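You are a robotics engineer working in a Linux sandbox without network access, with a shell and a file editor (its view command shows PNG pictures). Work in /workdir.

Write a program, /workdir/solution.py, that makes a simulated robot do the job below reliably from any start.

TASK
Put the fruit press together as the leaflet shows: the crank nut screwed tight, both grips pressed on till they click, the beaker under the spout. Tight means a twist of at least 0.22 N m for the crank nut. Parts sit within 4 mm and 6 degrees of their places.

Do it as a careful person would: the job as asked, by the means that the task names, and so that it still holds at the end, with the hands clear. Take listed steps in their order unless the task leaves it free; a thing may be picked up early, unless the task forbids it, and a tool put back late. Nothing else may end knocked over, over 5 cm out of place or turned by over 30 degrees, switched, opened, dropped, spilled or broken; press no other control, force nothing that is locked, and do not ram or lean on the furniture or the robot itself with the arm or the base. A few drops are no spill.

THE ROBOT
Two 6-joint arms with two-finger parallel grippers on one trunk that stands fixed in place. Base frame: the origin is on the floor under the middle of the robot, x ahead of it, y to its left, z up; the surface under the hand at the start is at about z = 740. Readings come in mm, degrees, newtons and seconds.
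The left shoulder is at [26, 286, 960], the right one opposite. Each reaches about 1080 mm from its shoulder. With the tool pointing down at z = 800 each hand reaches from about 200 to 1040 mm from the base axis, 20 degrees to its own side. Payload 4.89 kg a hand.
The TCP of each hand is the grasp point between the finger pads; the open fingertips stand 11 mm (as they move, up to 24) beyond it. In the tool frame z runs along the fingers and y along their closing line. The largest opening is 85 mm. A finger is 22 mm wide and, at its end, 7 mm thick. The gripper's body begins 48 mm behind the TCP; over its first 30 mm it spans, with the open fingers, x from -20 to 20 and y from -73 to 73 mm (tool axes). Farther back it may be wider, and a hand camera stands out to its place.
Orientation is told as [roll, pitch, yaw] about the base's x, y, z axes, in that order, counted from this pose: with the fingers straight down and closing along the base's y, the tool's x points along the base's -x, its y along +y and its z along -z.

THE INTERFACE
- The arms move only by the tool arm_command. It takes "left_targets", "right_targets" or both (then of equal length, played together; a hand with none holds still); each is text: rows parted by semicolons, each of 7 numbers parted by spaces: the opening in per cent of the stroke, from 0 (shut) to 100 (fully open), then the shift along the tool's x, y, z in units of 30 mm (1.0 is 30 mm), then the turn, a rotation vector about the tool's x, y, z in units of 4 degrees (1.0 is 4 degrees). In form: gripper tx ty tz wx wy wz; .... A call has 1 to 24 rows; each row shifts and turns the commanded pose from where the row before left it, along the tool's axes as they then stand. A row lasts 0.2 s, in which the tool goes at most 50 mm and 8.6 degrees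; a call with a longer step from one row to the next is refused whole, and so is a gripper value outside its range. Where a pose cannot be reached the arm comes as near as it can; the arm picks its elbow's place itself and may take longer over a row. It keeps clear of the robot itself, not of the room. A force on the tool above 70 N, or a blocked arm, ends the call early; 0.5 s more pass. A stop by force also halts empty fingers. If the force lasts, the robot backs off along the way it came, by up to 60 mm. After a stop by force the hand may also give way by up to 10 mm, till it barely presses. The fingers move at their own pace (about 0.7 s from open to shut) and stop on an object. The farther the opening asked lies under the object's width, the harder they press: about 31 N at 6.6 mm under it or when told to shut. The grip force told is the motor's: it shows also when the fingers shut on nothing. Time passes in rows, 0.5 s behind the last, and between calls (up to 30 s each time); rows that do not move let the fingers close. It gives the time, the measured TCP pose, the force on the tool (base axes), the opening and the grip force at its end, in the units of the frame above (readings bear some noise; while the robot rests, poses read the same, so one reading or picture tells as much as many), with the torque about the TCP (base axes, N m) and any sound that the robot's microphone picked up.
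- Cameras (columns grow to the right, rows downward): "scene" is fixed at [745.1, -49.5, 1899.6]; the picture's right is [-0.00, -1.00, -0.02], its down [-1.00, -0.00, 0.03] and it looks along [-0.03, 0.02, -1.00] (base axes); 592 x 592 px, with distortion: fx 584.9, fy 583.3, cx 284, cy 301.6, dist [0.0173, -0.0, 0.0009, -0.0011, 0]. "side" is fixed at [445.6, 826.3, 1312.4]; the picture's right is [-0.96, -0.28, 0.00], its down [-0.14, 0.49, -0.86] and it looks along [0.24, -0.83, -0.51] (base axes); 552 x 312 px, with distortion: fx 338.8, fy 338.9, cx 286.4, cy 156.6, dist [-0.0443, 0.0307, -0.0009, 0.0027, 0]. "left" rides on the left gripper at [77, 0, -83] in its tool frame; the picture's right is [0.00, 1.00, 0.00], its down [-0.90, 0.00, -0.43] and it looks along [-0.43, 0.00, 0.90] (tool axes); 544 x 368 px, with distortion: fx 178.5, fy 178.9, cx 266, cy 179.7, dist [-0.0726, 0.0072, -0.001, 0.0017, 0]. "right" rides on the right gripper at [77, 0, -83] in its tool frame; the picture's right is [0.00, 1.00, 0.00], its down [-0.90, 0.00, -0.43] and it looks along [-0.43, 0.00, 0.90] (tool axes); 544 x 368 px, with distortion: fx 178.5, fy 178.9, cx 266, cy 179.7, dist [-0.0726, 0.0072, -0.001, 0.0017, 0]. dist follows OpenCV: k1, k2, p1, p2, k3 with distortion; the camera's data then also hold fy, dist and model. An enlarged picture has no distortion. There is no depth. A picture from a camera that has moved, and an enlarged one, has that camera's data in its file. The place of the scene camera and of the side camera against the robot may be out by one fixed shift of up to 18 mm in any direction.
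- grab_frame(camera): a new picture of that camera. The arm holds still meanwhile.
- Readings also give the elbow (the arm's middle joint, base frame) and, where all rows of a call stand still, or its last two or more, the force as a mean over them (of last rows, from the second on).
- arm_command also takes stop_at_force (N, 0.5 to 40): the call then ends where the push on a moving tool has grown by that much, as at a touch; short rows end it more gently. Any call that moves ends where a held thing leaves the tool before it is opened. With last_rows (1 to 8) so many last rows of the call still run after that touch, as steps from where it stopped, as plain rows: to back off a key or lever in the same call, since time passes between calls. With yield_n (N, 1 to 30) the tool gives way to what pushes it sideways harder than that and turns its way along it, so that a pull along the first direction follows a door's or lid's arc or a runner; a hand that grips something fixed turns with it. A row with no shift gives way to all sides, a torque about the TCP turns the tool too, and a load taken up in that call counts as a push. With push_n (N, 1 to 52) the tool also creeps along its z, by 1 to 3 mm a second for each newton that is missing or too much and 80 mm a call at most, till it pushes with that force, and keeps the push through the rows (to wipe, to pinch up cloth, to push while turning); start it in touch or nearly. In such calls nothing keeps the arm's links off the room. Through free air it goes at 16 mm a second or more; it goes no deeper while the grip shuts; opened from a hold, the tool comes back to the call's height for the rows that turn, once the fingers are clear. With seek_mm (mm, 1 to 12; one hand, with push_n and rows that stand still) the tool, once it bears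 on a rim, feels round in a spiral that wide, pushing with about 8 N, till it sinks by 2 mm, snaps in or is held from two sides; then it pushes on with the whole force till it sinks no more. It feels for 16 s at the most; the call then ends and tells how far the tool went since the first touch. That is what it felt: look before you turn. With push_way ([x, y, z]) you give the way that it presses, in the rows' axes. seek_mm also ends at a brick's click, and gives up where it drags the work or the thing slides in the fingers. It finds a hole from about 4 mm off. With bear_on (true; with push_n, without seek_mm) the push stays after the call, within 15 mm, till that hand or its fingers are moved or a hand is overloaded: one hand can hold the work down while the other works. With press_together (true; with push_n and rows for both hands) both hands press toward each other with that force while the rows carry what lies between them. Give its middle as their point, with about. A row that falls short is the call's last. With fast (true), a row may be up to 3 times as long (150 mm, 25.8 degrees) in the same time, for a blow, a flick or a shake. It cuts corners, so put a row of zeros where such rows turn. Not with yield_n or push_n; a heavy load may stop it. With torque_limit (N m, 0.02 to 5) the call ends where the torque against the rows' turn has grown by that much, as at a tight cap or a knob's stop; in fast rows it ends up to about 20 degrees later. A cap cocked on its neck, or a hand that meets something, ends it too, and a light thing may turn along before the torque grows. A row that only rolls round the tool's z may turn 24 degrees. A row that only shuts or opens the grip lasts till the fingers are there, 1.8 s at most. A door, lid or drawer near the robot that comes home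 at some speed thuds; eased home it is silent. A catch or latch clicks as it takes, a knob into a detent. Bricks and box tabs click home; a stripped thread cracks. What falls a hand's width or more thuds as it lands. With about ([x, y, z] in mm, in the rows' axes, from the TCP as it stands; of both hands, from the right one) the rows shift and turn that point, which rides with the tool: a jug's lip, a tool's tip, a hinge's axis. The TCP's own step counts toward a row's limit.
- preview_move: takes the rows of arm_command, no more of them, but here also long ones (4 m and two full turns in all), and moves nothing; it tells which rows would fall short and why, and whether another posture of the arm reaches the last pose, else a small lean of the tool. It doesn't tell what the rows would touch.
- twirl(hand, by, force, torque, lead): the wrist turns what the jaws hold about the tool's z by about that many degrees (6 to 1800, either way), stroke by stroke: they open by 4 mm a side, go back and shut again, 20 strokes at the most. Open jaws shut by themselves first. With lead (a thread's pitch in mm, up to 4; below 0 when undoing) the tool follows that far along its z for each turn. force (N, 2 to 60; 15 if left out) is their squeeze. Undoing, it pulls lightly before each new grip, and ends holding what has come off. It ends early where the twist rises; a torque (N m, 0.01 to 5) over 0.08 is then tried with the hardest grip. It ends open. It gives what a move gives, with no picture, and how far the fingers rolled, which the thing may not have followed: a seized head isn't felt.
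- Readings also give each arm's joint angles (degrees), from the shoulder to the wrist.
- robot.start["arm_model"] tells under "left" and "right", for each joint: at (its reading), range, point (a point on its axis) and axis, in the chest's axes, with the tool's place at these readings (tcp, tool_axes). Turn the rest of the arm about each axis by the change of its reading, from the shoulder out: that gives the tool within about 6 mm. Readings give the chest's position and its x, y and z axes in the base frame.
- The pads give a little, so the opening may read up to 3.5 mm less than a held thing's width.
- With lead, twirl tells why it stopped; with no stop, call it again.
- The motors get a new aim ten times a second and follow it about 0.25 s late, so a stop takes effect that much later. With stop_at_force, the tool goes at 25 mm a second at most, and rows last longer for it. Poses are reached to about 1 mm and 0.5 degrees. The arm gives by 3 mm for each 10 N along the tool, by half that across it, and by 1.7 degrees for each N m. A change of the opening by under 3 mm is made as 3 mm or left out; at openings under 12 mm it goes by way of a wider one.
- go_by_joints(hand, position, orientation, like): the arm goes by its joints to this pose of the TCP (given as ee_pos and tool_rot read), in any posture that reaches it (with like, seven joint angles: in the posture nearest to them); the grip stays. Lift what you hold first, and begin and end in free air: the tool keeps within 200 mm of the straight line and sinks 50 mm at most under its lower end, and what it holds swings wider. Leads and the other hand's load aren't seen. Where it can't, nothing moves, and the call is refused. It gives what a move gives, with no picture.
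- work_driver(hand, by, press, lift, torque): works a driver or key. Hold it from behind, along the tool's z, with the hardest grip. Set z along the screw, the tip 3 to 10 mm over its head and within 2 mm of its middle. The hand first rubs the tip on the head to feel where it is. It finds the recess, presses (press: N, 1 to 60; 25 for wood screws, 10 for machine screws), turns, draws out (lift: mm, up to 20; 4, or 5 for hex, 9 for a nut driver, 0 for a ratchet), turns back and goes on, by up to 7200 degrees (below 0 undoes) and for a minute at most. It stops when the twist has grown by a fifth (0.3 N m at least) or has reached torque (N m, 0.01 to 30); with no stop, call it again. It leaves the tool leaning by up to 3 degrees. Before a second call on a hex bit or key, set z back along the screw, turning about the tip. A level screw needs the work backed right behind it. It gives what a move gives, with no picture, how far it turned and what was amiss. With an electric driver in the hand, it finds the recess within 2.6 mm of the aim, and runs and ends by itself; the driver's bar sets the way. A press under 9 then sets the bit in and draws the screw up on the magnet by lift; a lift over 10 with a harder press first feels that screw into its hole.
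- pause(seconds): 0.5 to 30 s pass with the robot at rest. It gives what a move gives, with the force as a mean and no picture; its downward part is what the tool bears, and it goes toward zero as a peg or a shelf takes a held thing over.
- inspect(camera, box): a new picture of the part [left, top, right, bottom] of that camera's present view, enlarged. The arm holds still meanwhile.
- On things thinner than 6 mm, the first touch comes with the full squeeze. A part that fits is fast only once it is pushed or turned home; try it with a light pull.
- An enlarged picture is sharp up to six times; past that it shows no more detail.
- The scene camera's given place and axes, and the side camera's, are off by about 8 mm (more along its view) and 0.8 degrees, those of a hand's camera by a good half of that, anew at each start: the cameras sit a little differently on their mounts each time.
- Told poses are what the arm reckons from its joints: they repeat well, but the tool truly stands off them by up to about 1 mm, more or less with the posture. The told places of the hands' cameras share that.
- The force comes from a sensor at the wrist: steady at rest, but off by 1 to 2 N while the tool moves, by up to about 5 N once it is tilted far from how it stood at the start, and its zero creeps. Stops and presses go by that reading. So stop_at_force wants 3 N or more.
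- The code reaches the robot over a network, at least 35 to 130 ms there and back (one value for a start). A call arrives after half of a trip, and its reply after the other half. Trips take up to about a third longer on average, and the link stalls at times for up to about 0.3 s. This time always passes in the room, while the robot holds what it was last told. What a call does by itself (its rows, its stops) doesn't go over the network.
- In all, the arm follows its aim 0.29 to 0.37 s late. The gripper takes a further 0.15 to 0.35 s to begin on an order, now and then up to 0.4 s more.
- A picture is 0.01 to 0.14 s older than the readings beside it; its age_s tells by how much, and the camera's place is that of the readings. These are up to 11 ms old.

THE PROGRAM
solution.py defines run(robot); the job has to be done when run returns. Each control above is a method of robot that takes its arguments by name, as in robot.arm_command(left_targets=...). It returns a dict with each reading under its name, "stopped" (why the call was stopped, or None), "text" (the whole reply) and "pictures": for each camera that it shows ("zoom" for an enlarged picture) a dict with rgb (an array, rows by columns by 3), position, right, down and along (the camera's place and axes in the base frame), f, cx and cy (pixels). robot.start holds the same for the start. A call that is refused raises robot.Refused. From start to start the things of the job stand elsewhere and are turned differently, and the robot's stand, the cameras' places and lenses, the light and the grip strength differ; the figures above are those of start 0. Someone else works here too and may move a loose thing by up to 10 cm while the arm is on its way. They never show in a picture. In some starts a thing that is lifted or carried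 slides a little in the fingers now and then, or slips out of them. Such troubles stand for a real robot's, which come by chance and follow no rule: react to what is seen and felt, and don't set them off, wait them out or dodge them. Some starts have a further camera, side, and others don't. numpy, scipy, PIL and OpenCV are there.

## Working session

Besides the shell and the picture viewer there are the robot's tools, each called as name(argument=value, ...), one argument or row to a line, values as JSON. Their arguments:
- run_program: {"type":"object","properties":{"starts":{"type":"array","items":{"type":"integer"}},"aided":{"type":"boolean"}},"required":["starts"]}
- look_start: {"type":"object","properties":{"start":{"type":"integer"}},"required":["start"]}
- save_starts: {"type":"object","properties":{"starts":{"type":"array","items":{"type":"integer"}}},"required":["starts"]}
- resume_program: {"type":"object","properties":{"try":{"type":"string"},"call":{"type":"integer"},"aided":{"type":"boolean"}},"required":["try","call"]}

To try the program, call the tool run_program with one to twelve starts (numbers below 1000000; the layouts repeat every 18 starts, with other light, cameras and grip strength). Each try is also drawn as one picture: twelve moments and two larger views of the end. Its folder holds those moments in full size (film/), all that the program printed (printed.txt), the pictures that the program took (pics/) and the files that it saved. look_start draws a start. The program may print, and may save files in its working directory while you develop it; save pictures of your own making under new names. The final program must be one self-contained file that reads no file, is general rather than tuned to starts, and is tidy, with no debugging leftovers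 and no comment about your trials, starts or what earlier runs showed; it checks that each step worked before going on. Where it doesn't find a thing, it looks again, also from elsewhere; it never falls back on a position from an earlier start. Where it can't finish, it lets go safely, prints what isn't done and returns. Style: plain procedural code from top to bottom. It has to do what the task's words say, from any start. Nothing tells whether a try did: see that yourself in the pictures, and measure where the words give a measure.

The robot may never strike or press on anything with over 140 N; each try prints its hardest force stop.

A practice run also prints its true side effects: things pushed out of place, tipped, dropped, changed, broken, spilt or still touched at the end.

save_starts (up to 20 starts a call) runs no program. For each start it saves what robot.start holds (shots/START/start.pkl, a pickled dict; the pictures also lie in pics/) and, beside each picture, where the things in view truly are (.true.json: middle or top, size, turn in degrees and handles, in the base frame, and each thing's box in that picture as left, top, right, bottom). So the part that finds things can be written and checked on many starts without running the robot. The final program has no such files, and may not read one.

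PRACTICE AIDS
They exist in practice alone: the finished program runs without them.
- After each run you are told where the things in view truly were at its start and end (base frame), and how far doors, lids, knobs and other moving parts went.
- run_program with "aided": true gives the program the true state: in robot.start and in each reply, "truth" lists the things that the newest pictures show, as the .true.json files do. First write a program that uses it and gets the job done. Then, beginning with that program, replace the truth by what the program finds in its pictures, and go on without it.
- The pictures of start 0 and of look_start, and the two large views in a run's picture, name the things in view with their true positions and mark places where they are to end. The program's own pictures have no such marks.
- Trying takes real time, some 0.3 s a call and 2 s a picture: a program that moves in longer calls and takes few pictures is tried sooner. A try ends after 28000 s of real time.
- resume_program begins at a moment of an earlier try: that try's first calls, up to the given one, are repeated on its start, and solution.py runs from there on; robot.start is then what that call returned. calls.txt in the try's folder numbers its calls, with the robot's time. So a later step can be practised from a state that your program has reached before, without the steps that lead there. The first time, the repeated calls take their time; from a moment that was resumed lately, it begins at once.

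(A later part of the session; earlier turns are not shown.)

View /workdir/tmp/a.png

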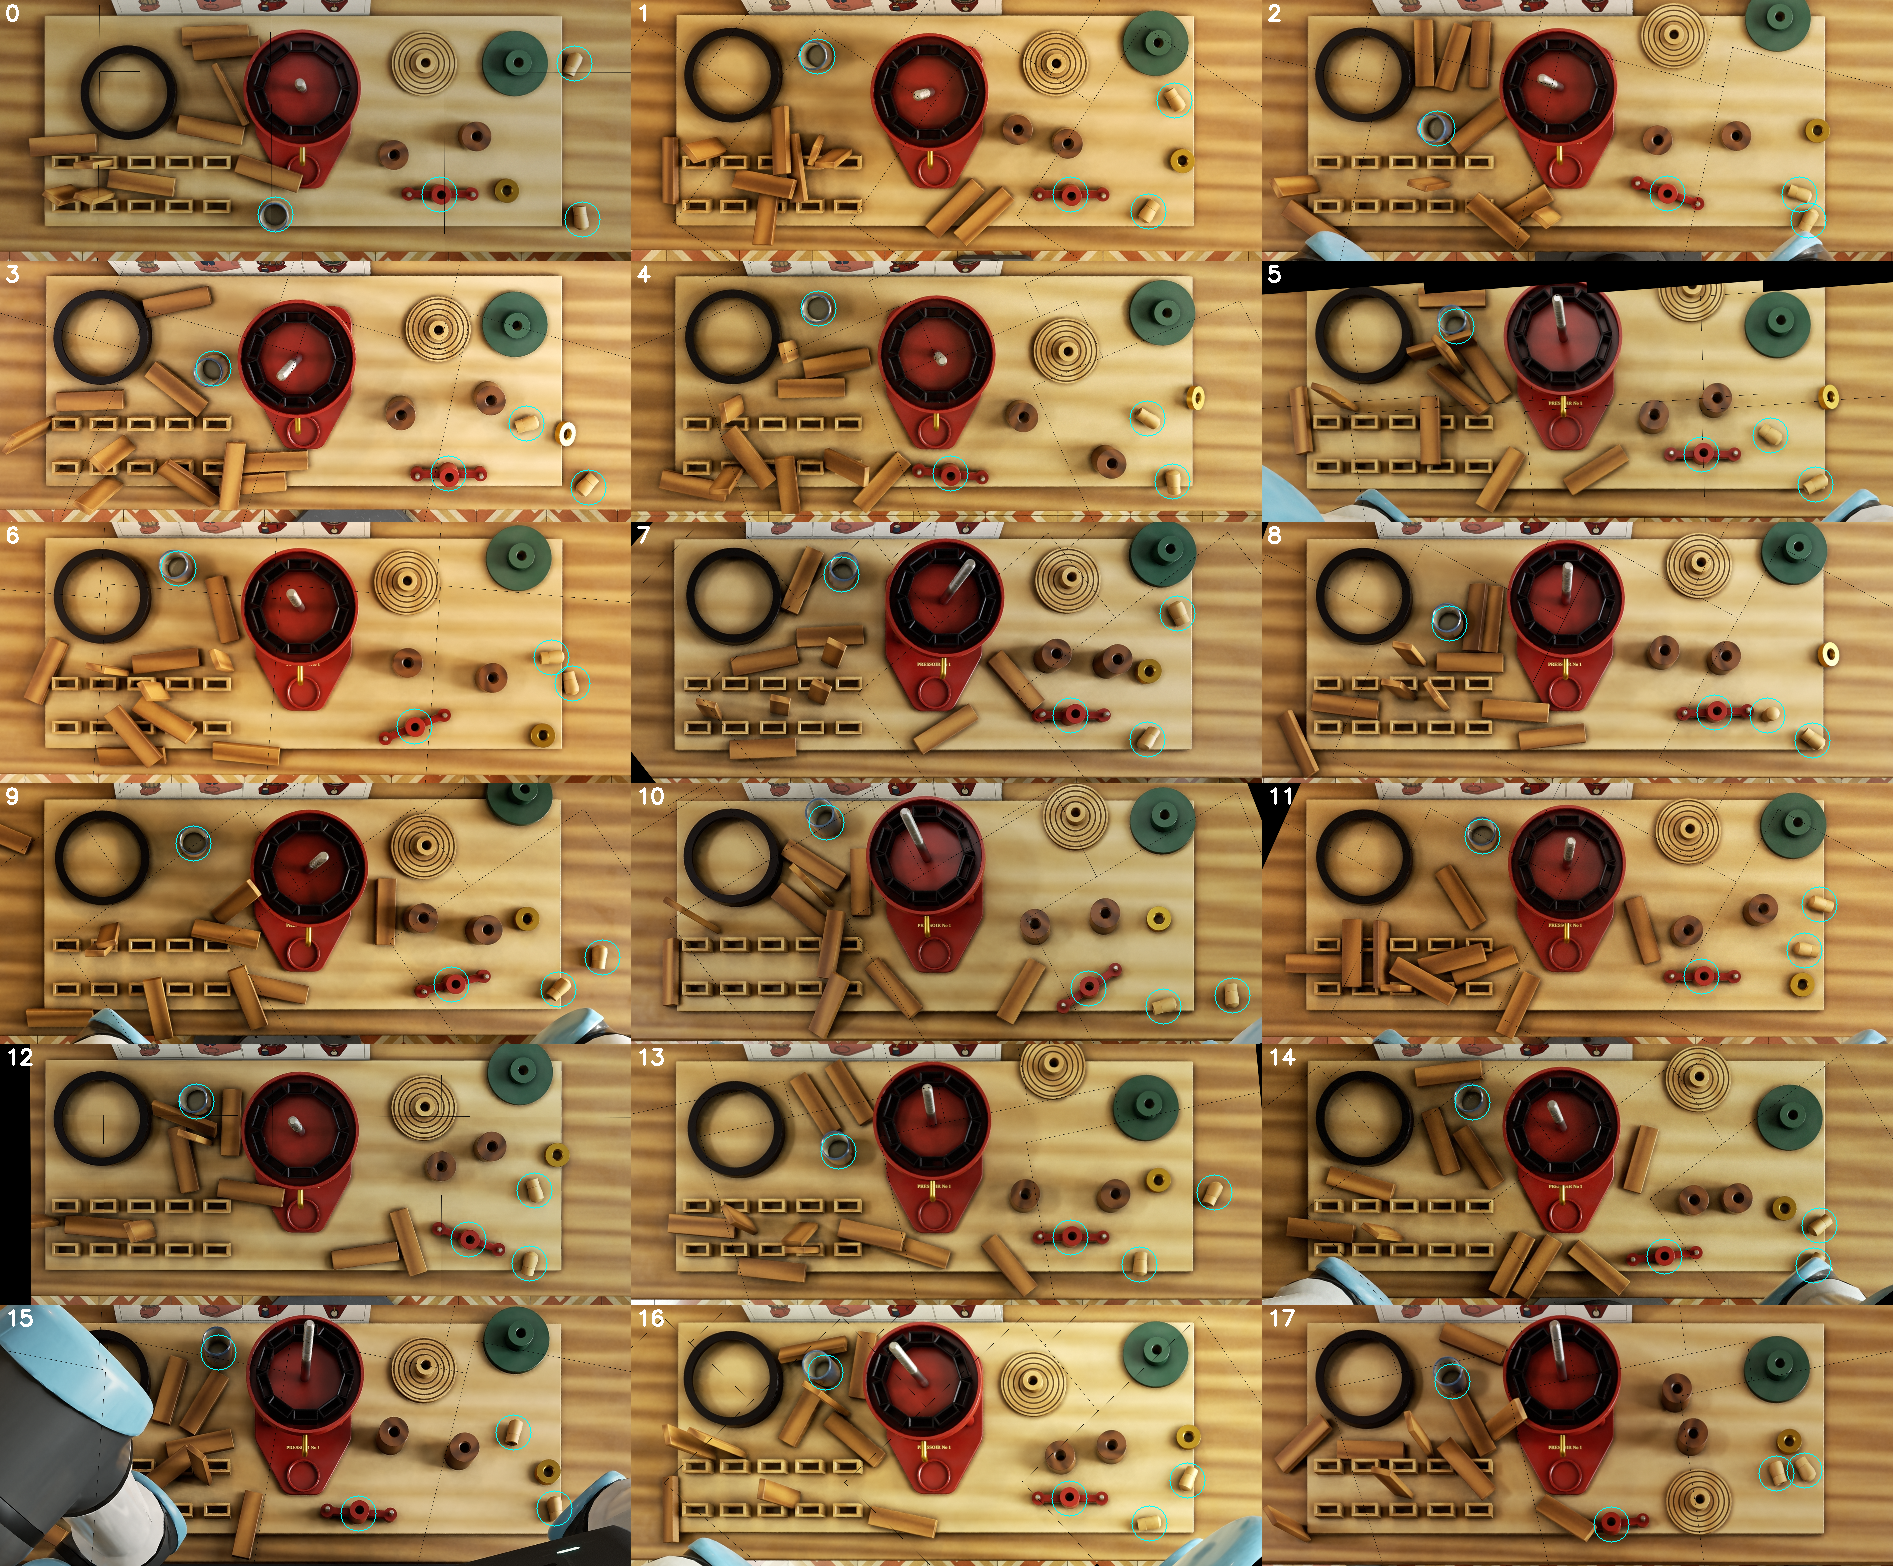

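```bash
cd /workdir; ls; ls src dev; wc -l src/*; cat src/10_math.py src/20_arm.py
```

```text
dev
pics
runs
shots
solution.py
src
start0
tmp
dev:
base0.py
collect.py
kin.py
m1.py
m2.py
m3.py
mont.py
off.py
t1.py
t2.py
t3.py
t4.py
t_cal.py
t_edge.py
t_ik.py

src:
10_math.py
20_arm.py
30_motion.py
40_camera.py
45_calibrate.py
50_edges.py
55_fit.py
60_shapes.py
65_search.py
  110 src/10_math.py
  105 src/20_arm.py
  159 src/30_motion.py
  126 src/40_camera.py
   80 src/45_calibrate.py
   67 src/50_edges.py
  157 src/55_fit.py
   67 src/60_shapes.py
  247 src/65_search.py
 1118 total
import itertools
from types import SimpleNamespace as Record

import cv2
import numpy as np
from scipy import ndimage, sparse
from scipy.optimize import least_squares
from scipy.spatial import cKDTree
from scipy.spatial.transform import Rotation

# Lengths are in mm, angles in degrees, poses are 4 x 4 matrices in the base frame.
HANDS = ("left", "right")
OTHER = {"left": "right", "right": "left"}
X, Y, Z = np.eye(3)
POINTING_DOWN = np.diag([-1.0, 1.0, -1.0, 1.0])

state = Record()


# ---------------------------------------------------------------- geometry

def unit(v):
    return v / np.maximum(np.linalg.norm(v, axis=-1, keepdims=True), 1e-9)


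def shift(*v):
    T = np.eye(4)
    T[:3, 3] = v if len(v) == 3 else v[0]
    return T


def turn(axis, angle=1.0):
    T = np.eye(4)
    T[:3, :3] = Rotation.from_rotvec(np.asarray(axis, float) * angle, degrees=True).as_matrix()
    return T


def frame(origin, z, x=X):
    """The pose at origin with its z axis along z and its x axis as near to x as can be."""
    z = unit(np.asarray(z, float))
    y = unit(np.cross(z, x + np.array([1e-6, 2e-6, 3e-6])))
    T = np.zeros(z.shape[:-1] + (4, 4))
    T[..., :3, :], T[..., 3, 3] = np.stack(np.broadcast_arrays(np.cross(y, z), y, z, origin), -1), 1
    return T


def inv(T):
    return np.linalg.inv(T)


def apply(T, points):
    return points @ T[:3, :3].T + T[:3, 3]


def twist(v):
    """A small motion as a pose: three shifts and a rotation vector."""
    return shift(v[:3]) @ turn(v[3:])


def untwist(T):
    return np.r_[T[:3, 3], Rotation.from_matrix(T[:3, :3]).as_rotvec(degrees=True)]


def apart(A, B):
    """Distance and angle between two poses."""
    v = untwist(inv(A) @ B)
    return np.linalg.norm(v[:3]), np.linalg.norm(v[3:])


def slope(axis):
    """Angle between an axis and straight up."""
    return np.degrees(np.arccos(np.clip(axis[2], -1, 1)))


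def heading(v):
    return np.degrees(np.arctan2(v[1], v[0]))


def box(T, half):
    return Record(pose=T, back=inv(T), half=np.asarray(half, float), bore=None, reach=np.linalg.norm(half))


def tube(T, radius, low, high, bore=0.0):
    T = T @ shift(0, 0, (low + high) / 2)
    half = np.array([radius, radius, (high - low) / 2])
    return Record(pose=T, back=inv(T), half=half, bore=bore, reach=np.hypot(radius, half[2]))


def moved(solids, T):
    return [Record(**{**vars(s), "pose": T @ s.pose, "back": s.back @ inv(T)}) for s in solids]


def distance(solids, points):
    """Signed distance from each point to the nearest of the solids."""
    best = np.full(points.shape[:-1], 1e3)
    for s in solids:
        p = apply(s.back, points)
        if s.bore is None:
            d = np.abs(p) - s.half
        else:
            r = np.hypot(p[..., 0], p[..., 1])
            side = np.maximum(r - s.half[0], s.bore - r) if s.bore else r - s.half[0]
            d = np.stack([side, np.abs(p[..., 2]) - s.half[2]], -1)
        best = np.minimum(best, np.sqrt((np.maximum(d, 0) ** 2).sum(-1)) + np.minimum(d.max(-1), 0))
    return best


def near(solids, point, radius):
    return [s for s in solids if np.linalg.norm(s.pose[:3, 3] - point) < radius + s.reach]


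# ---------------------------------------------------------------- the robot's body

MIRROR = {"right": np.diag([1.0, 1, 1, 1]), "left": np.diag([1.0, -1, 1, 1])}
ARM_FOOT = np.array([60.0, -420.0, 960.0])
JOINT_LOW = np.array([-110, -60, 14, -40, 14, -168.0])
JOINT_HIGH = np.array([110, 100, 157, 225, 166, 168.0])
JOINT_COST = np.array([1.5, 1.5, 1.0, 0.8, 0.8, 0.5])
PARKED = np.array([-48.0, -5.0, 100.0, 95.0, 90.0, -48.0])
TRUNK = [box(shift(0, 0, 760), [155, 570, 45]), tube(shift(-60, 0, 0), 45, 800, 1700)]
TABLE_TOP = 740.0


def arm_points(hand, q):
    """Tool pose and the corners of the arm's links at the joint angles q."""
    s, c = np.sin(np.radians(q)), np.cos(np.radians(q))
    ahead, across = np.array([c[0], s[0], 0]), np.array([-s[0], c[0], 0])
    fore, pitch = np.radians(q[1] + q[2]), np.radians(q[1] + q[2] - q[3])
    shoulder = ARM_FOOT + 138 * across
    elbow = shoulder + 425 * (s[1] * ahead + c[1] * Z)
    inner_elbow = elbow - 131 * across
    wrist = inner_elbow + 392 * (np.sin(fore) * ahead + np.cos(fore) * Z)
    out, down = np.cos(pitch) * ahead - np.sin(pitch) * Z, -np.sin(pitch) * ahead - np.cos(pitch) * Z
    knuckle = wrist + 127 * across
    centre = knuckle + 100 * out
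    z = s[4] * down + c[4] * across
    T = frame(centre + 242 * z, z, -c[5] * out - s[5] * np.cross(z, out))
    corners = np.array([shoulder, elbow, inner_elbow, wrist, knuckle, centre])
    return MIRROR[hand] @ T @ MIRROR[hand], apply(MIRROR[hand], corners)


def joints_for(hand, T):
    """Joint angles of the elbow-up posture at a tool pose, or None if it is out of easy reach."""
    T = MIRROR[hand] @ T @ MIRROR[hand]
    x, z = T[:3, 0], T[:3, 2]
    centre = T[:3, 3] - 242 * z - ARM_FOOT
    span = np.hypot(centre[0], centre[1])
    if span < 200:
        return None
    pan = np.arctan2(centre[1], centre[0]) - np.arcsin(134 / span)
    ahead, across = np.array([np.cos(pan), np.sin(pan), 0]), np.array([-np.sin(pan), np.cos(pan), 0])
    pitch = np.arctan2(-z @ ahead, -z[2])
    out = np.cos(pitch) * ahead - np.sin(pitch) * Z
    r, h = centre @ ahead - 100 * np.cos(pitch), centre[2] + 100 * np.sin(pitch)
    bend = np.arccos(np.clip((r * r + h * h - 425**2 - 392**2) / (2 * 425 * 392), -1, 1))
    lift = np.arctan2(r, h) - np.arctan2(392 * np.sin(bend), 425 + 392 * np.cos(bend))
    roll = np.arctan2(-x @ np.cross(z, out), -x @ out)
    q = np.degrees([pan, lift, bend, lift + bend - pitch, np.arccos(np.clip(z @ across, -1, 1)), roll])
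    return q if np.all(q > JOINT_LOW) and np.all(q < JOINT_HIGH) else None


def finger_tip(opening):
    """How far the fingertips stand beyond the TCP."""
    return 24.2 - 13.2 * (max(opening - 6, 0) / 79) ** 2.2


def balls_along(a, b, radius, count):
    return np.c_[np.linspace(a, b, count), np.full(count, float(radius))]


def finger_balls(opening):
    """Both finger ends as small balls (x, y, z, radius) in the tool frame."""
    tip, gap = finger_tip(opening), opening / 2
    rows = [balls_along([-8, gap + 3.6, tip - back], [8, gap + 3.6, tip - back], 3.6, 5) for back in (3.2, 8)]
    rows += [balls_along([-5, gap + 6.3, tip - back], [5, gap + 6.3, tip - back], 6.3, 3) for back in range(12, 37, 6)]
    one = np.vstack(rows)
    return np.vstack([one, one * [1, -1, 1, 1]])


def hand_balls(opening):
    """The gripper behind its finger ends, and the camera, as balls in the tool frame."""
    tip, gap = finger_tip(opening), opening / 2
    rows = [balls_along([x, gap + 9, tip - 43], [1.3 * x, 14, -66], 8, 5) for x in (-9, 9)]
    rows += [balls_along([x, gap + 23, tip - 50], [x, 60, -62 - 0.3 * opening], 10, 5) for x in (-5, 5)]
    rows += [balls_along([0, 10, -68], [0, 50, -80], 20, 3), balls_along([48, 8, -93], [48, 8, -108], 16, 2)]
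    one = np.vstack(rows)
    return np.vstack([one, one * [1, -1, 1, 1], balls_along([0, 0, -108], [0, 0, -250], 43, 6), [66, 0, -88, 12]])


def placed_balls(T, balls):
    return np.c_[apply(T, balls[:, :3]), balls[:, 3]]


def link_balls(hand, q):
    """Upper arm (8 balls), forearm (10) and wrist as balls in the base frame."""
    shoulder, elbow, inner_elbow, wrist, knuckle, centre = arm_points(hand, q)[1]
    return np.vstack([balls_along(shoulder, elbow, 62, 8), balls_along(inner_elbow, wrist, 50, 10),
                      balls_along(wrist, knuckle, 50, 3), balls_along(knuckle, centre, 52, 3)])


def body_balls(hand, q, opening):
    T = arm_points(hand, q)[0]
    return np.vstack([link_balls(hand, q), placed_balls(T, np.vstack([hand_balls(opening), finger_balls(opening)]))])


def gap_between(a, b):
    return (np.linalg.norm(a[:, None, :3] - b[None, :, :3], axis=2) - a[:, None, 3] - b[None, :, 3]).min()


def gap_to(solids, balls):
    """Smallest gap between the balls and the solids or the table."""
    middle = balls[:, :3].mean(0)
    solids = near(solids, middle, np.linalg.norm(balls[:, :3] - middle, axis=1).max() + 80)
    return (np.minimum(distance(solids, balls[:, :3]), balls[:, 2] - TABLE_TOP) - balls[:, 3]).min()
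```

```bash
cd /workdir; cat src/30_motion.py src/40_camera.py src/45_calibrate.py
```

```text
# ---------------------------------------------------------------- moving

class Setback(Exception):
    """A step did not work out and may be tried afresh."""


def ask(name, **arguments):
    reply = getattr(state.robot, name)(**arguments)
    if "left_ee_pos" in reply:
        state.reading = reply
    return reply


def measured(hand):
    T = shift(state.reading[hand + "_ee_pos"])
    T[:3, :3] = Rotation.from_euler("xyz", state.reading[hand + "_tool_rot"], degrees=True).as_matrix()
    return T @ POINTING_DOWN


def joints(hand):
    return np.delete(state.reading[hand + "_joint angles"], 2)


def width(hand):
    return state.reading[hand + "_opening"]


def play(hand, poses, **options):
    """Send the tool through the poses, one row each. Returns why it stopped early, or None."""
    for first in range(0, len(poses), 24):
        rows = []
        for T in poses[first:first + 24]:
            step = untwist(inv(state.aim[hand]) @ T)
            rows.append(" ".join(f"{v:.4f}" for v in [state.opening[hand] / 0.85, *step[:3] / 30, *step[3:] / 4]))
            state.aim[hand] = T
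        stopped = ask("arm_command", **{hand + "_targets": "; ".join(rows)}, **options)["stopped"]
        miss = untwist(inv(state.aim[hand]) @ measured(hand))
        off = np.linalg.norm(miss[:3]) > 2.5 or np.linalg.norm(miss[3:]) > 1.2
        state.aim[hand] = state.aim[hand] @ twist(miss * (1.0 if stopped or off else 0.25))
        if stopped:
            return stopped
    return None


def line(A, B, step=30.0, angle=7.0):
    """Poses along the straight way from A to B."""
    v = untwist(inv(A) @ B)
    count = int(max(1, np.ceil(np.linalg.norm(v[:3]) / step), np.ceil(np.linalg.norm(v[3:]) / angle)))
    return [A @ twist(v * (i + 1) / count) for i in range(count)]


def glide(hand, T, step=30.0, **options):
    return play(hand, line(state.aim[hand], T, step), **options)


def set_jaws(hand, opening):
    state.opening[hand] = float(np.clip(opening, 0, 85))
    play(hand, [state.aim[hand]])


def obstacles(*skip):
    return [s for name, solids in state.solids.items() if name not in skip for s in solids]


def room(hand, q, solids, other=None, load=None):
    """Smallest gap round the arm and its load at the joint angles q."""
    T = arm_points(hand, q)[0]
    balls = body_balls(hand, q, state.opening[hand])
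    load = state.load[hand] if load is None else load
    if len(load):
        balls = np.vstack([balls, placed_balls(T, load)])
    if other is None:
        other = arm_and_load(OTHER[hand])
    return min(gap_to(solids, balls[8:]), gap_to(TRUNK, balls[4:]) - 15,
               gap_between(balls, other) - 5, gap_between(balls[24:], balls[:15]) - 5)


def arm_and_load(hand):
    q = joints(hand)
    return np.vstack([body_balls(hand, q, width(hand)), placed_balls(arm_points(hand, q)[0], state.load[hand])])


def swing(hand, qa, qb):
    """Joint angles on the direct way from qa to qb, close enough together for one row each."""
    for count in itertools.count(1):
        way = np.linspace(qa, qb, count + 1)
        poses = [arm_points(hand, q)[0] for q in way]
        steps = np.array([apart(A, B) for A, B in zip(poses, poses[1:])])
        if np.all(steps.max(0) <= (44, 8)):
            return list(way[1:])


def route(hand, goal, margin=18.0):
    """Joint angles of a clear way to the goal, straight or over raised waypoints, or None."""
    solids, other = obstacles(), arm_and_load(OTHER[hand])
    start = joints(hand)
    ends = [(q, arm_points(hand, q)[0], room(hand, q, solids, other)) for q in (start, goal)]

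    def leg(qa, qb):
        way = swing(hand, qa, qb)
        for q in np.linspace(qa, qb, 2 * len(way) + 1)[1:]:
            T = arm_points(hand, q)[0]
            allowed = min(gap - 1 + 0.15 * np.linalg.norm(T[:3, 3] - end[:3, 3]) for _, end, gap in ends)
            if room(hand, q, solids, other) < min(margin, allowed):
                return None
        return way

    def raised(q, height):
        T = arm_points(hand, q)[0]
        lifted = joints_for(hand, shift(0, 0, max(0.0, height - T[2, 3])) @ T)
        return q if lifted is None else lifted

    home = np.r_[(start[0] + goal[0]) / 2, PARKED[1:5], (start[5] + goal[5]) / 2]
    options = [[]] + [[raised(start, h), raised(goal, h)] for h in (900, 1000, 1100)]
    options += [[raised(start, 1080), via, raised(goal, 1080)] for via in (home, PARKED)]
    for stops in options:
        way, stops = [], [start] + stops + [goal]
        for qa, qb in zip(stops, stops[1:]):
            part = leg(qa, qb) if np.abs(qa - qb).max() > 1e-6 else []
            if part is None:
                break
            way += part
        else:
            return way
    return None


def travel(hand, T):
    """Bring the tool to a pose through free air; the other arm makes way if it has to."""
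    goal = joints_for(hand, T)
    if goal is None:
        raise Setback("a pose is out of reach")
    other = OTHER[hand]
    blocked = gap_between(body_balls(hand, goal, 85), arm_and_load(other)) < 12
    way = None if blocked else route(hand, goal)
    if way is None and np.abs(joints(other) - PARKED).max() > 3 and not state.pinned:
        state.pinned = True
        try:
            park(other)
        finally:
            state.pinned = False
    way = way or route(hand, goal) or route(hand, goal, margin=5.0)
    if way is None:
        raise Setback("there is no clear way")
    stopped = play(hand, [arm_points(hand, q)[0] for q in way[:-1]] + [T])
    if not stopped and apart(state.aim[hand], T)[0] > 1.5:
        stopped = glide(hand, T)
    if stopped or apart(measured(hand), T)[0] > 4:
        raise Setback(f"the {hand} arm did not arrive ({stopped})")


def park(hand):
    travel(hand, arm_points(hand, PARKED)[0])


def effort(hand, q):
    return np.abs((q - joints(hand)) * JOINT_COST).max()


# ---------------------------------------------------------------- cameras

def told_pose(picture):
    T = shift(picture["position"])
    axes = np.stack([picture["right"], picture["down"], picture["along"]], 1)
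    T[:3, :3] = Rotation.from_matrix(axes).as_matrix()
    return T


def project(view, points):
    p = apply(view.back, points)
    return view.centre + view.f * p[..., :2] / np.maximum(p[..., 2:], 1.0)


def rays(view, pixels):
    p = (np.asarray(pixels, float) - view.centre) / view.f
    return np.concatenate([p, np.ones_like(p[..., :1])], -1) @ view.pose[:3, :3].T


def at_height(view, pixels, z):
    d = rays(view, pixels)
    return view.eye + d * ((z - view.eye[2]) / d[..., 2])[..., None]


def seat(view):
    """Set a view's pose from its told pose and what is known of the camera's true mounting."""
    view.pose = view.told @ state.trim[view.camera]
    view.back, view.eye = inv(view.pose), view.pose[:3, 3]
    return view


def snap(camera, point, radius):
    """An enlarged picture round a point, reaching about radius above and below it."""
    lens = state.robot.start["pictures"][camera]
    told = told_pose(lens) if camera not in HANDS else state.aim[camera] @ state.mount[camera]
    p = apply(inv(told @ state.trim[camera]), np.asarray(point, float))
    size = np.array(lens["rgb"].shape[1::-1], float)
    half = size / size[1] * max(radius / p[2], size[1] / 12 / lens["f"])
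    corners = p[:2] / p[2] + half * [[-1, -1], [1, -1], [-1, 1], [1, 1]]
    k1, k2 = lens.get("dist", (0, 0))[:2]
    square = (corners**2).sum(1, keepdims=True)
    corners = np.clip([lens["cx"], lens["cy"]] + lens["f"] * corners * (1 + k1 * square + k2 * square**2), 0, size)
    area = corners[[0, 2], 0].max(), corners[:2, 1].max(), corners[[1, 3], 0].min(), corners[2:, 1].min()
    if min(area[2] - area[0], area[3] - area[1]) < 20:
        raise Setback("a place is outside the camera's view")
    picture = ask("inspect", camera=camera, box=[int(round(v)) for v in area])["pictures"]["zoom"]
    view = Record(camera=camera, told=told_pose(picture), f=picture["f"], rgb=np.ascontiguousarray(picture["rgb"]),
                  centre=np.array([picture["cx"], picture["cy"]]),
                  body=np.vstack([body_balls(hand, joints(hand), width(hand)) for hand in HANDS]))
    if camera in HANDS:
        state.mountings[camera].append(untwist(inv(state.mount[camera]) @ inv(measured(camera)) @ view.told))
    return seat(view)


def viewpoint(hand, point, direction, reach, rolls=range(-150, 181, 30), margin=25.0):
    """The easiest clear tool pose from which the hand's camera looks at a point along a direction."""
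    options = []
    for roll, aside in itertools.product(rolls, (13, 3, 23)):
        T = frame(point - unit(direction) * reach, direction, -X) @ turn(Z, roll) @ turn(Y, aside) @ shift(-state.mount[hand][:3, 3])
        q = joints_for(hand, T)
        if q is not None:
            options.append((effort(hand, q) + 0.3 * abs(roll) + 2 * abs(aside - 13), T, q))
    parked = body_balls(OTHER[hand], PARKED, 85)
    for _, T, q in sorted(options, key=lambda option: option[0]):
        if room(hand, q, obstacles(), None if state.pinned else parked) > margin:
            return T
    return None


def downward(lean, azimuth):
    """A direction that leans from straight down toward an azimuth."""
    return apply(turn(Z, azimuth) @ turn(Y, -lean), -Z)


def look(hand, point, direction, reach, radius, **options):
    """Go and take one enlarged picture. Returns a list of that view, empty if it can't be had."""
    T = viewpoint(hand, np.asarray(point, float), direction, reach, **options)
    if T is None:
        return []
    travel(hand, T)
    return [snap(hand, point, radius)]


def look_around(hand, point, reach, radius, lean=19.0, count=3, start=0.0):
    """Views of a point from several sides, as far as the arm can get there."""
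    views = []
    for azimuth in start + np.arange(count) * 360 / count:
        for tilt, swerve, scale in ((1, 0, 1), (1, 30, 0.85), (1, -30, 0.85), (0.5, 0, 0.85), (0.5, 0, 1.3), (0.1, 0, 0.85)):
            found = look(hand, point, downward(lean * tilt, azimuth + swerve), reach * scale, radius)
            views += found
            if found:
                break
    return views


def wake(robot):
    state.robot, state.reading, state.pinned = robot, robot.start, False
    state.aim = {hand: measured(hand) for hand in HANDS}
    state.opening = {hand: 85.0 for hand in HANDS}
    state.load = {hand: np.zeros((0, 4)) for hand in HANDS}
    state.trim = {camera: np.eye(4) for camera in robot.start["pictures"]}
    state.mount = {hand: inv(measured(hand)) @ told_pose(robot.start["pictures"][hand]) for hand in HANDS}
    state.mountings = {hand: [] for hand in HANDS}
    state.solids = {}


def plan_view(view, low, high, z, pitch):
    """A view's picture laid out on the level z, rows along x and columns along y."""
    grid = np.stack(np.meshgrid(np.arange(low[0], high[0], pitch), np.arange(low[1], high[1], pitch), [z], indexing="ij"), -1)[:, :, 0]
    pixels = project(view, grid).astype(np.float32)
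    return cv2.remap(view.rgb, pixels[..., 0], pixels[..., 1], cv2.INTER_LINEAR), grid


def spot_press():
    """Rough middle of the press: the largest round patch of deep red in the overhead picture."""
    view = snap("scene", np.array([600.0, 50.0, 780.0]), 600)
    picture, grid = plan_view(view, (250, -500), (1100, 600), 815, 4.0)
    r, g, b = np.moveaxis(picture.astype(np.float32), 2, 0)
    red = (r > 2.2 * g + 8) & (r > 2.0 * b) & (g < b + 0.13 * r)
    dark = (picture.max(2) < 50) & (picture.max(2) > 0)
    radius = 4.0 * np.hypot(*np.mgrid[-24:25, -24:25])
    inner, ring = (radius < 52) * 1.0, ((radius > 58) & (radius < 76)) * 1.0
    score = cv2.filter2D(red * 1.0, -1, inner / inner.sum()) * cv2.filter2D(dark * 1.0, -1, ring / ring.sum())
    return grid[np.unravel_index(score.argmax(), score.shape)], score.max()


# ---------------------------------------------------------------- true mounting of the cameras

def meeting_points(eyes, directions, track):
    """For each track, the point nearest to all of its rays."""
    d = unit(directions)
    across = np.eye(3) - d[:, :, None] * d[:, None, :]
    A, b = np.zeros((track.max() + 1, 3, 3)) + 1e-9 * np.eye(3), np.zeros((track.max() + 1, 3, 1))
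    np.add.at(A, track, across)
    np.add.at(b, track, across @ eyes[:, :, None])
    return np.linalg.solve(A, b)[:, :, 0]


def feature_tracks(views):
    """Sightings of spots that show in three views or more: view number, pixel and spot number of each."""
    sift, matcher = cv2.SIFT_create(1000, contrastThreshold=0.02, enable_precise_upscale=True), cv2.BFMatcher()
    found = [sift.detectAndCompute(cv2.cvtColor(view.rgb, cv2.COLOR_RGB2GRAY), None) for view in views]
    seen_in = np.concatenate([np.full(len(keys), i) for i, (keys, _) in enumerate(found)])
    pixels = np.array([key.pt for keys, _ in found for key in keys])
    first, links = np.searchsorted(seen_in, range(len(views))), []
    for i, j in itertools.combinations(range(len(views)), 2):
        if min(len(found[i][0]), len(found[j][0])) < 10:
            continue
        matches = matcher.knnMatch(found[i][1], found[j][1], k=2)
        good = np.array([(first[i] + m.queryIdx, first[j] + m.trainIdx) for m, n in matches if m.distance < 0.7 * n.distance])
        if len(good) < 8:
            continue
        normal = unit(np.cross(rays(views[i], pixels[good[:, 0]]), rays(views[j], pixels[good[:, 1]])))
        miss = normal @ (views[j].eye - views[i].eye)
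        links += list(good[(np.abs(miss) < 40) & (np.abs(miss - np.median(miss)) < 6)])
    if not links:
        raise Setback("the cameras see nothing in common")
    graph = sparse.coo_matrix((np.ones(len(links)), np.transpose(links)), shape=(len(pixels),) * 2)
    track = sparse.csgraph.connected_components(graph, directed=False)[1]
    count = np.bincount(track)
    views_count = np.bincount(np.unique(np.c_[track, seen_in], axis=0)[:, 0])
    keep = ((count >= 3) & (count == views_count))[track]
    return seen_in[keep], pixels[keep], np.unique(track[keep], return_inverse=True)[1]


def calibrate(views):
    """Bundle adjustment: find how each camera really sits, such that the rays to the same spots meet."""
    seen_in, pixels, track = feature_tracks(views)
    cameras = sorted({view.camera for view in views})
    owner = np.array([cameras.index(view.camera) for view in views])
    doubt = [[5, 5, 9] + [0.5] * 3 if camera in HANDS else [15] * 3 + [1] * 3 for camera in cameras]
    doubt = np.ravel(doubt + [[0.2] * 3 + [0.03] * 3 if view.camera in HANDS else [0.01] * 6 for view in views])
    f = np.array([view.f for view in views])[seen_in, None]
    sight = np.c_[(pixels - np.array([view.centre for view in views])[seen_in]) / f, np.ones(len(f))]
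    values, trust = np.zeros(len(doubt)), np.ones(len(f))
    for tolerance in (8, 4, 2, 1, 1, 0.7, 0.7, 0.7):
        parts = values.reshape(-1, 6)
        poses = np.array([view.told @ twist(parts[k] + own) for view, k, own in zip(views, owner, parts[len(cameras):])])[seen_in]
        R, eyes = poses[:, :3, :3], poses[:, :3, 3]
        spots = meeting_points(eyes, np.einsum("nij,nj->ni", R, sight), track)
        p = np.einsum("nji,nj->ni", R, spots[track] - eyes)
        depth = np.maximum(p[:, 2:], 50)
        miss = f * (p[:, :2] / depth - sight[:, :2])
        worst = np.zeros(len(spots))
        np.maximum.at(worst, track, np.linalg.norm(miss, axis=1))
        trust = (np.abs(spots[track, 2] - 860) < 190) / (1 + (worst[track] / tolerance / 2) ** 2) / tolerance
        lens = np.concatenate([np.broadcast_to(np.eye(2), (len(p), 2, 2)), -(p[:, :2] / depth)[:, :, None]], 2) * (f / depth * trust[:, None])[:, :, None]
        by_view = np.concatenate([-lens, np.radians(np.cross(lens, p[:, None]))], 2)
        J = np.zeros((len(p), 2, len(parts), 6))
        J[np.arange(len(p)), :, owner[seen_in]] = J[np.arange(len(p)), :, len(cameras) + seen_in] = by_view
        J, by_spot = J.reshape(len(p), 2, -1), lens @ R.transpose(0, 2, 1)
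        spot_block, mixed = np.zeros((len(spots), 3, 3)) + 1e-6 * np.eye(3), np.zeros((len(spots), 3, len(values)))
        np.add.at(spot_block, track, by_spot.transpose(0, 2, 1) @ by_spot)
        np.add.at(mixed, track, by_spot.transpose(0, 2, 1) @ J)
        J = (J - by_spot @ np.linalg.solve(spot_block, mixed)[track]).reshape(-1, len(values))
        normal = J.T @ J + np.diag(doubt**-2.0)
        values -= np.linalg.solve(normal, J.T @ (miss * trust[:, None]).ravel() + values / doubt**2)
    for camera, v in zip(cameras, values.reshape(-1, 6)):
        state.trim[camera] = twist(v)
    for view in views:
        seat(view)
    spread = np.sqrt(np.diag(np.linalg.inv(normal))).reshape(-1, 6)
    state.debug = values.reshape(-1, 6)[len(cameras):], spread[:len(cameras)], np.median(np.abs(miss)), len(spots)
    return max(spread[cameras.index(hand), :3].max() for hand in HANDS if hand in cameras)
```

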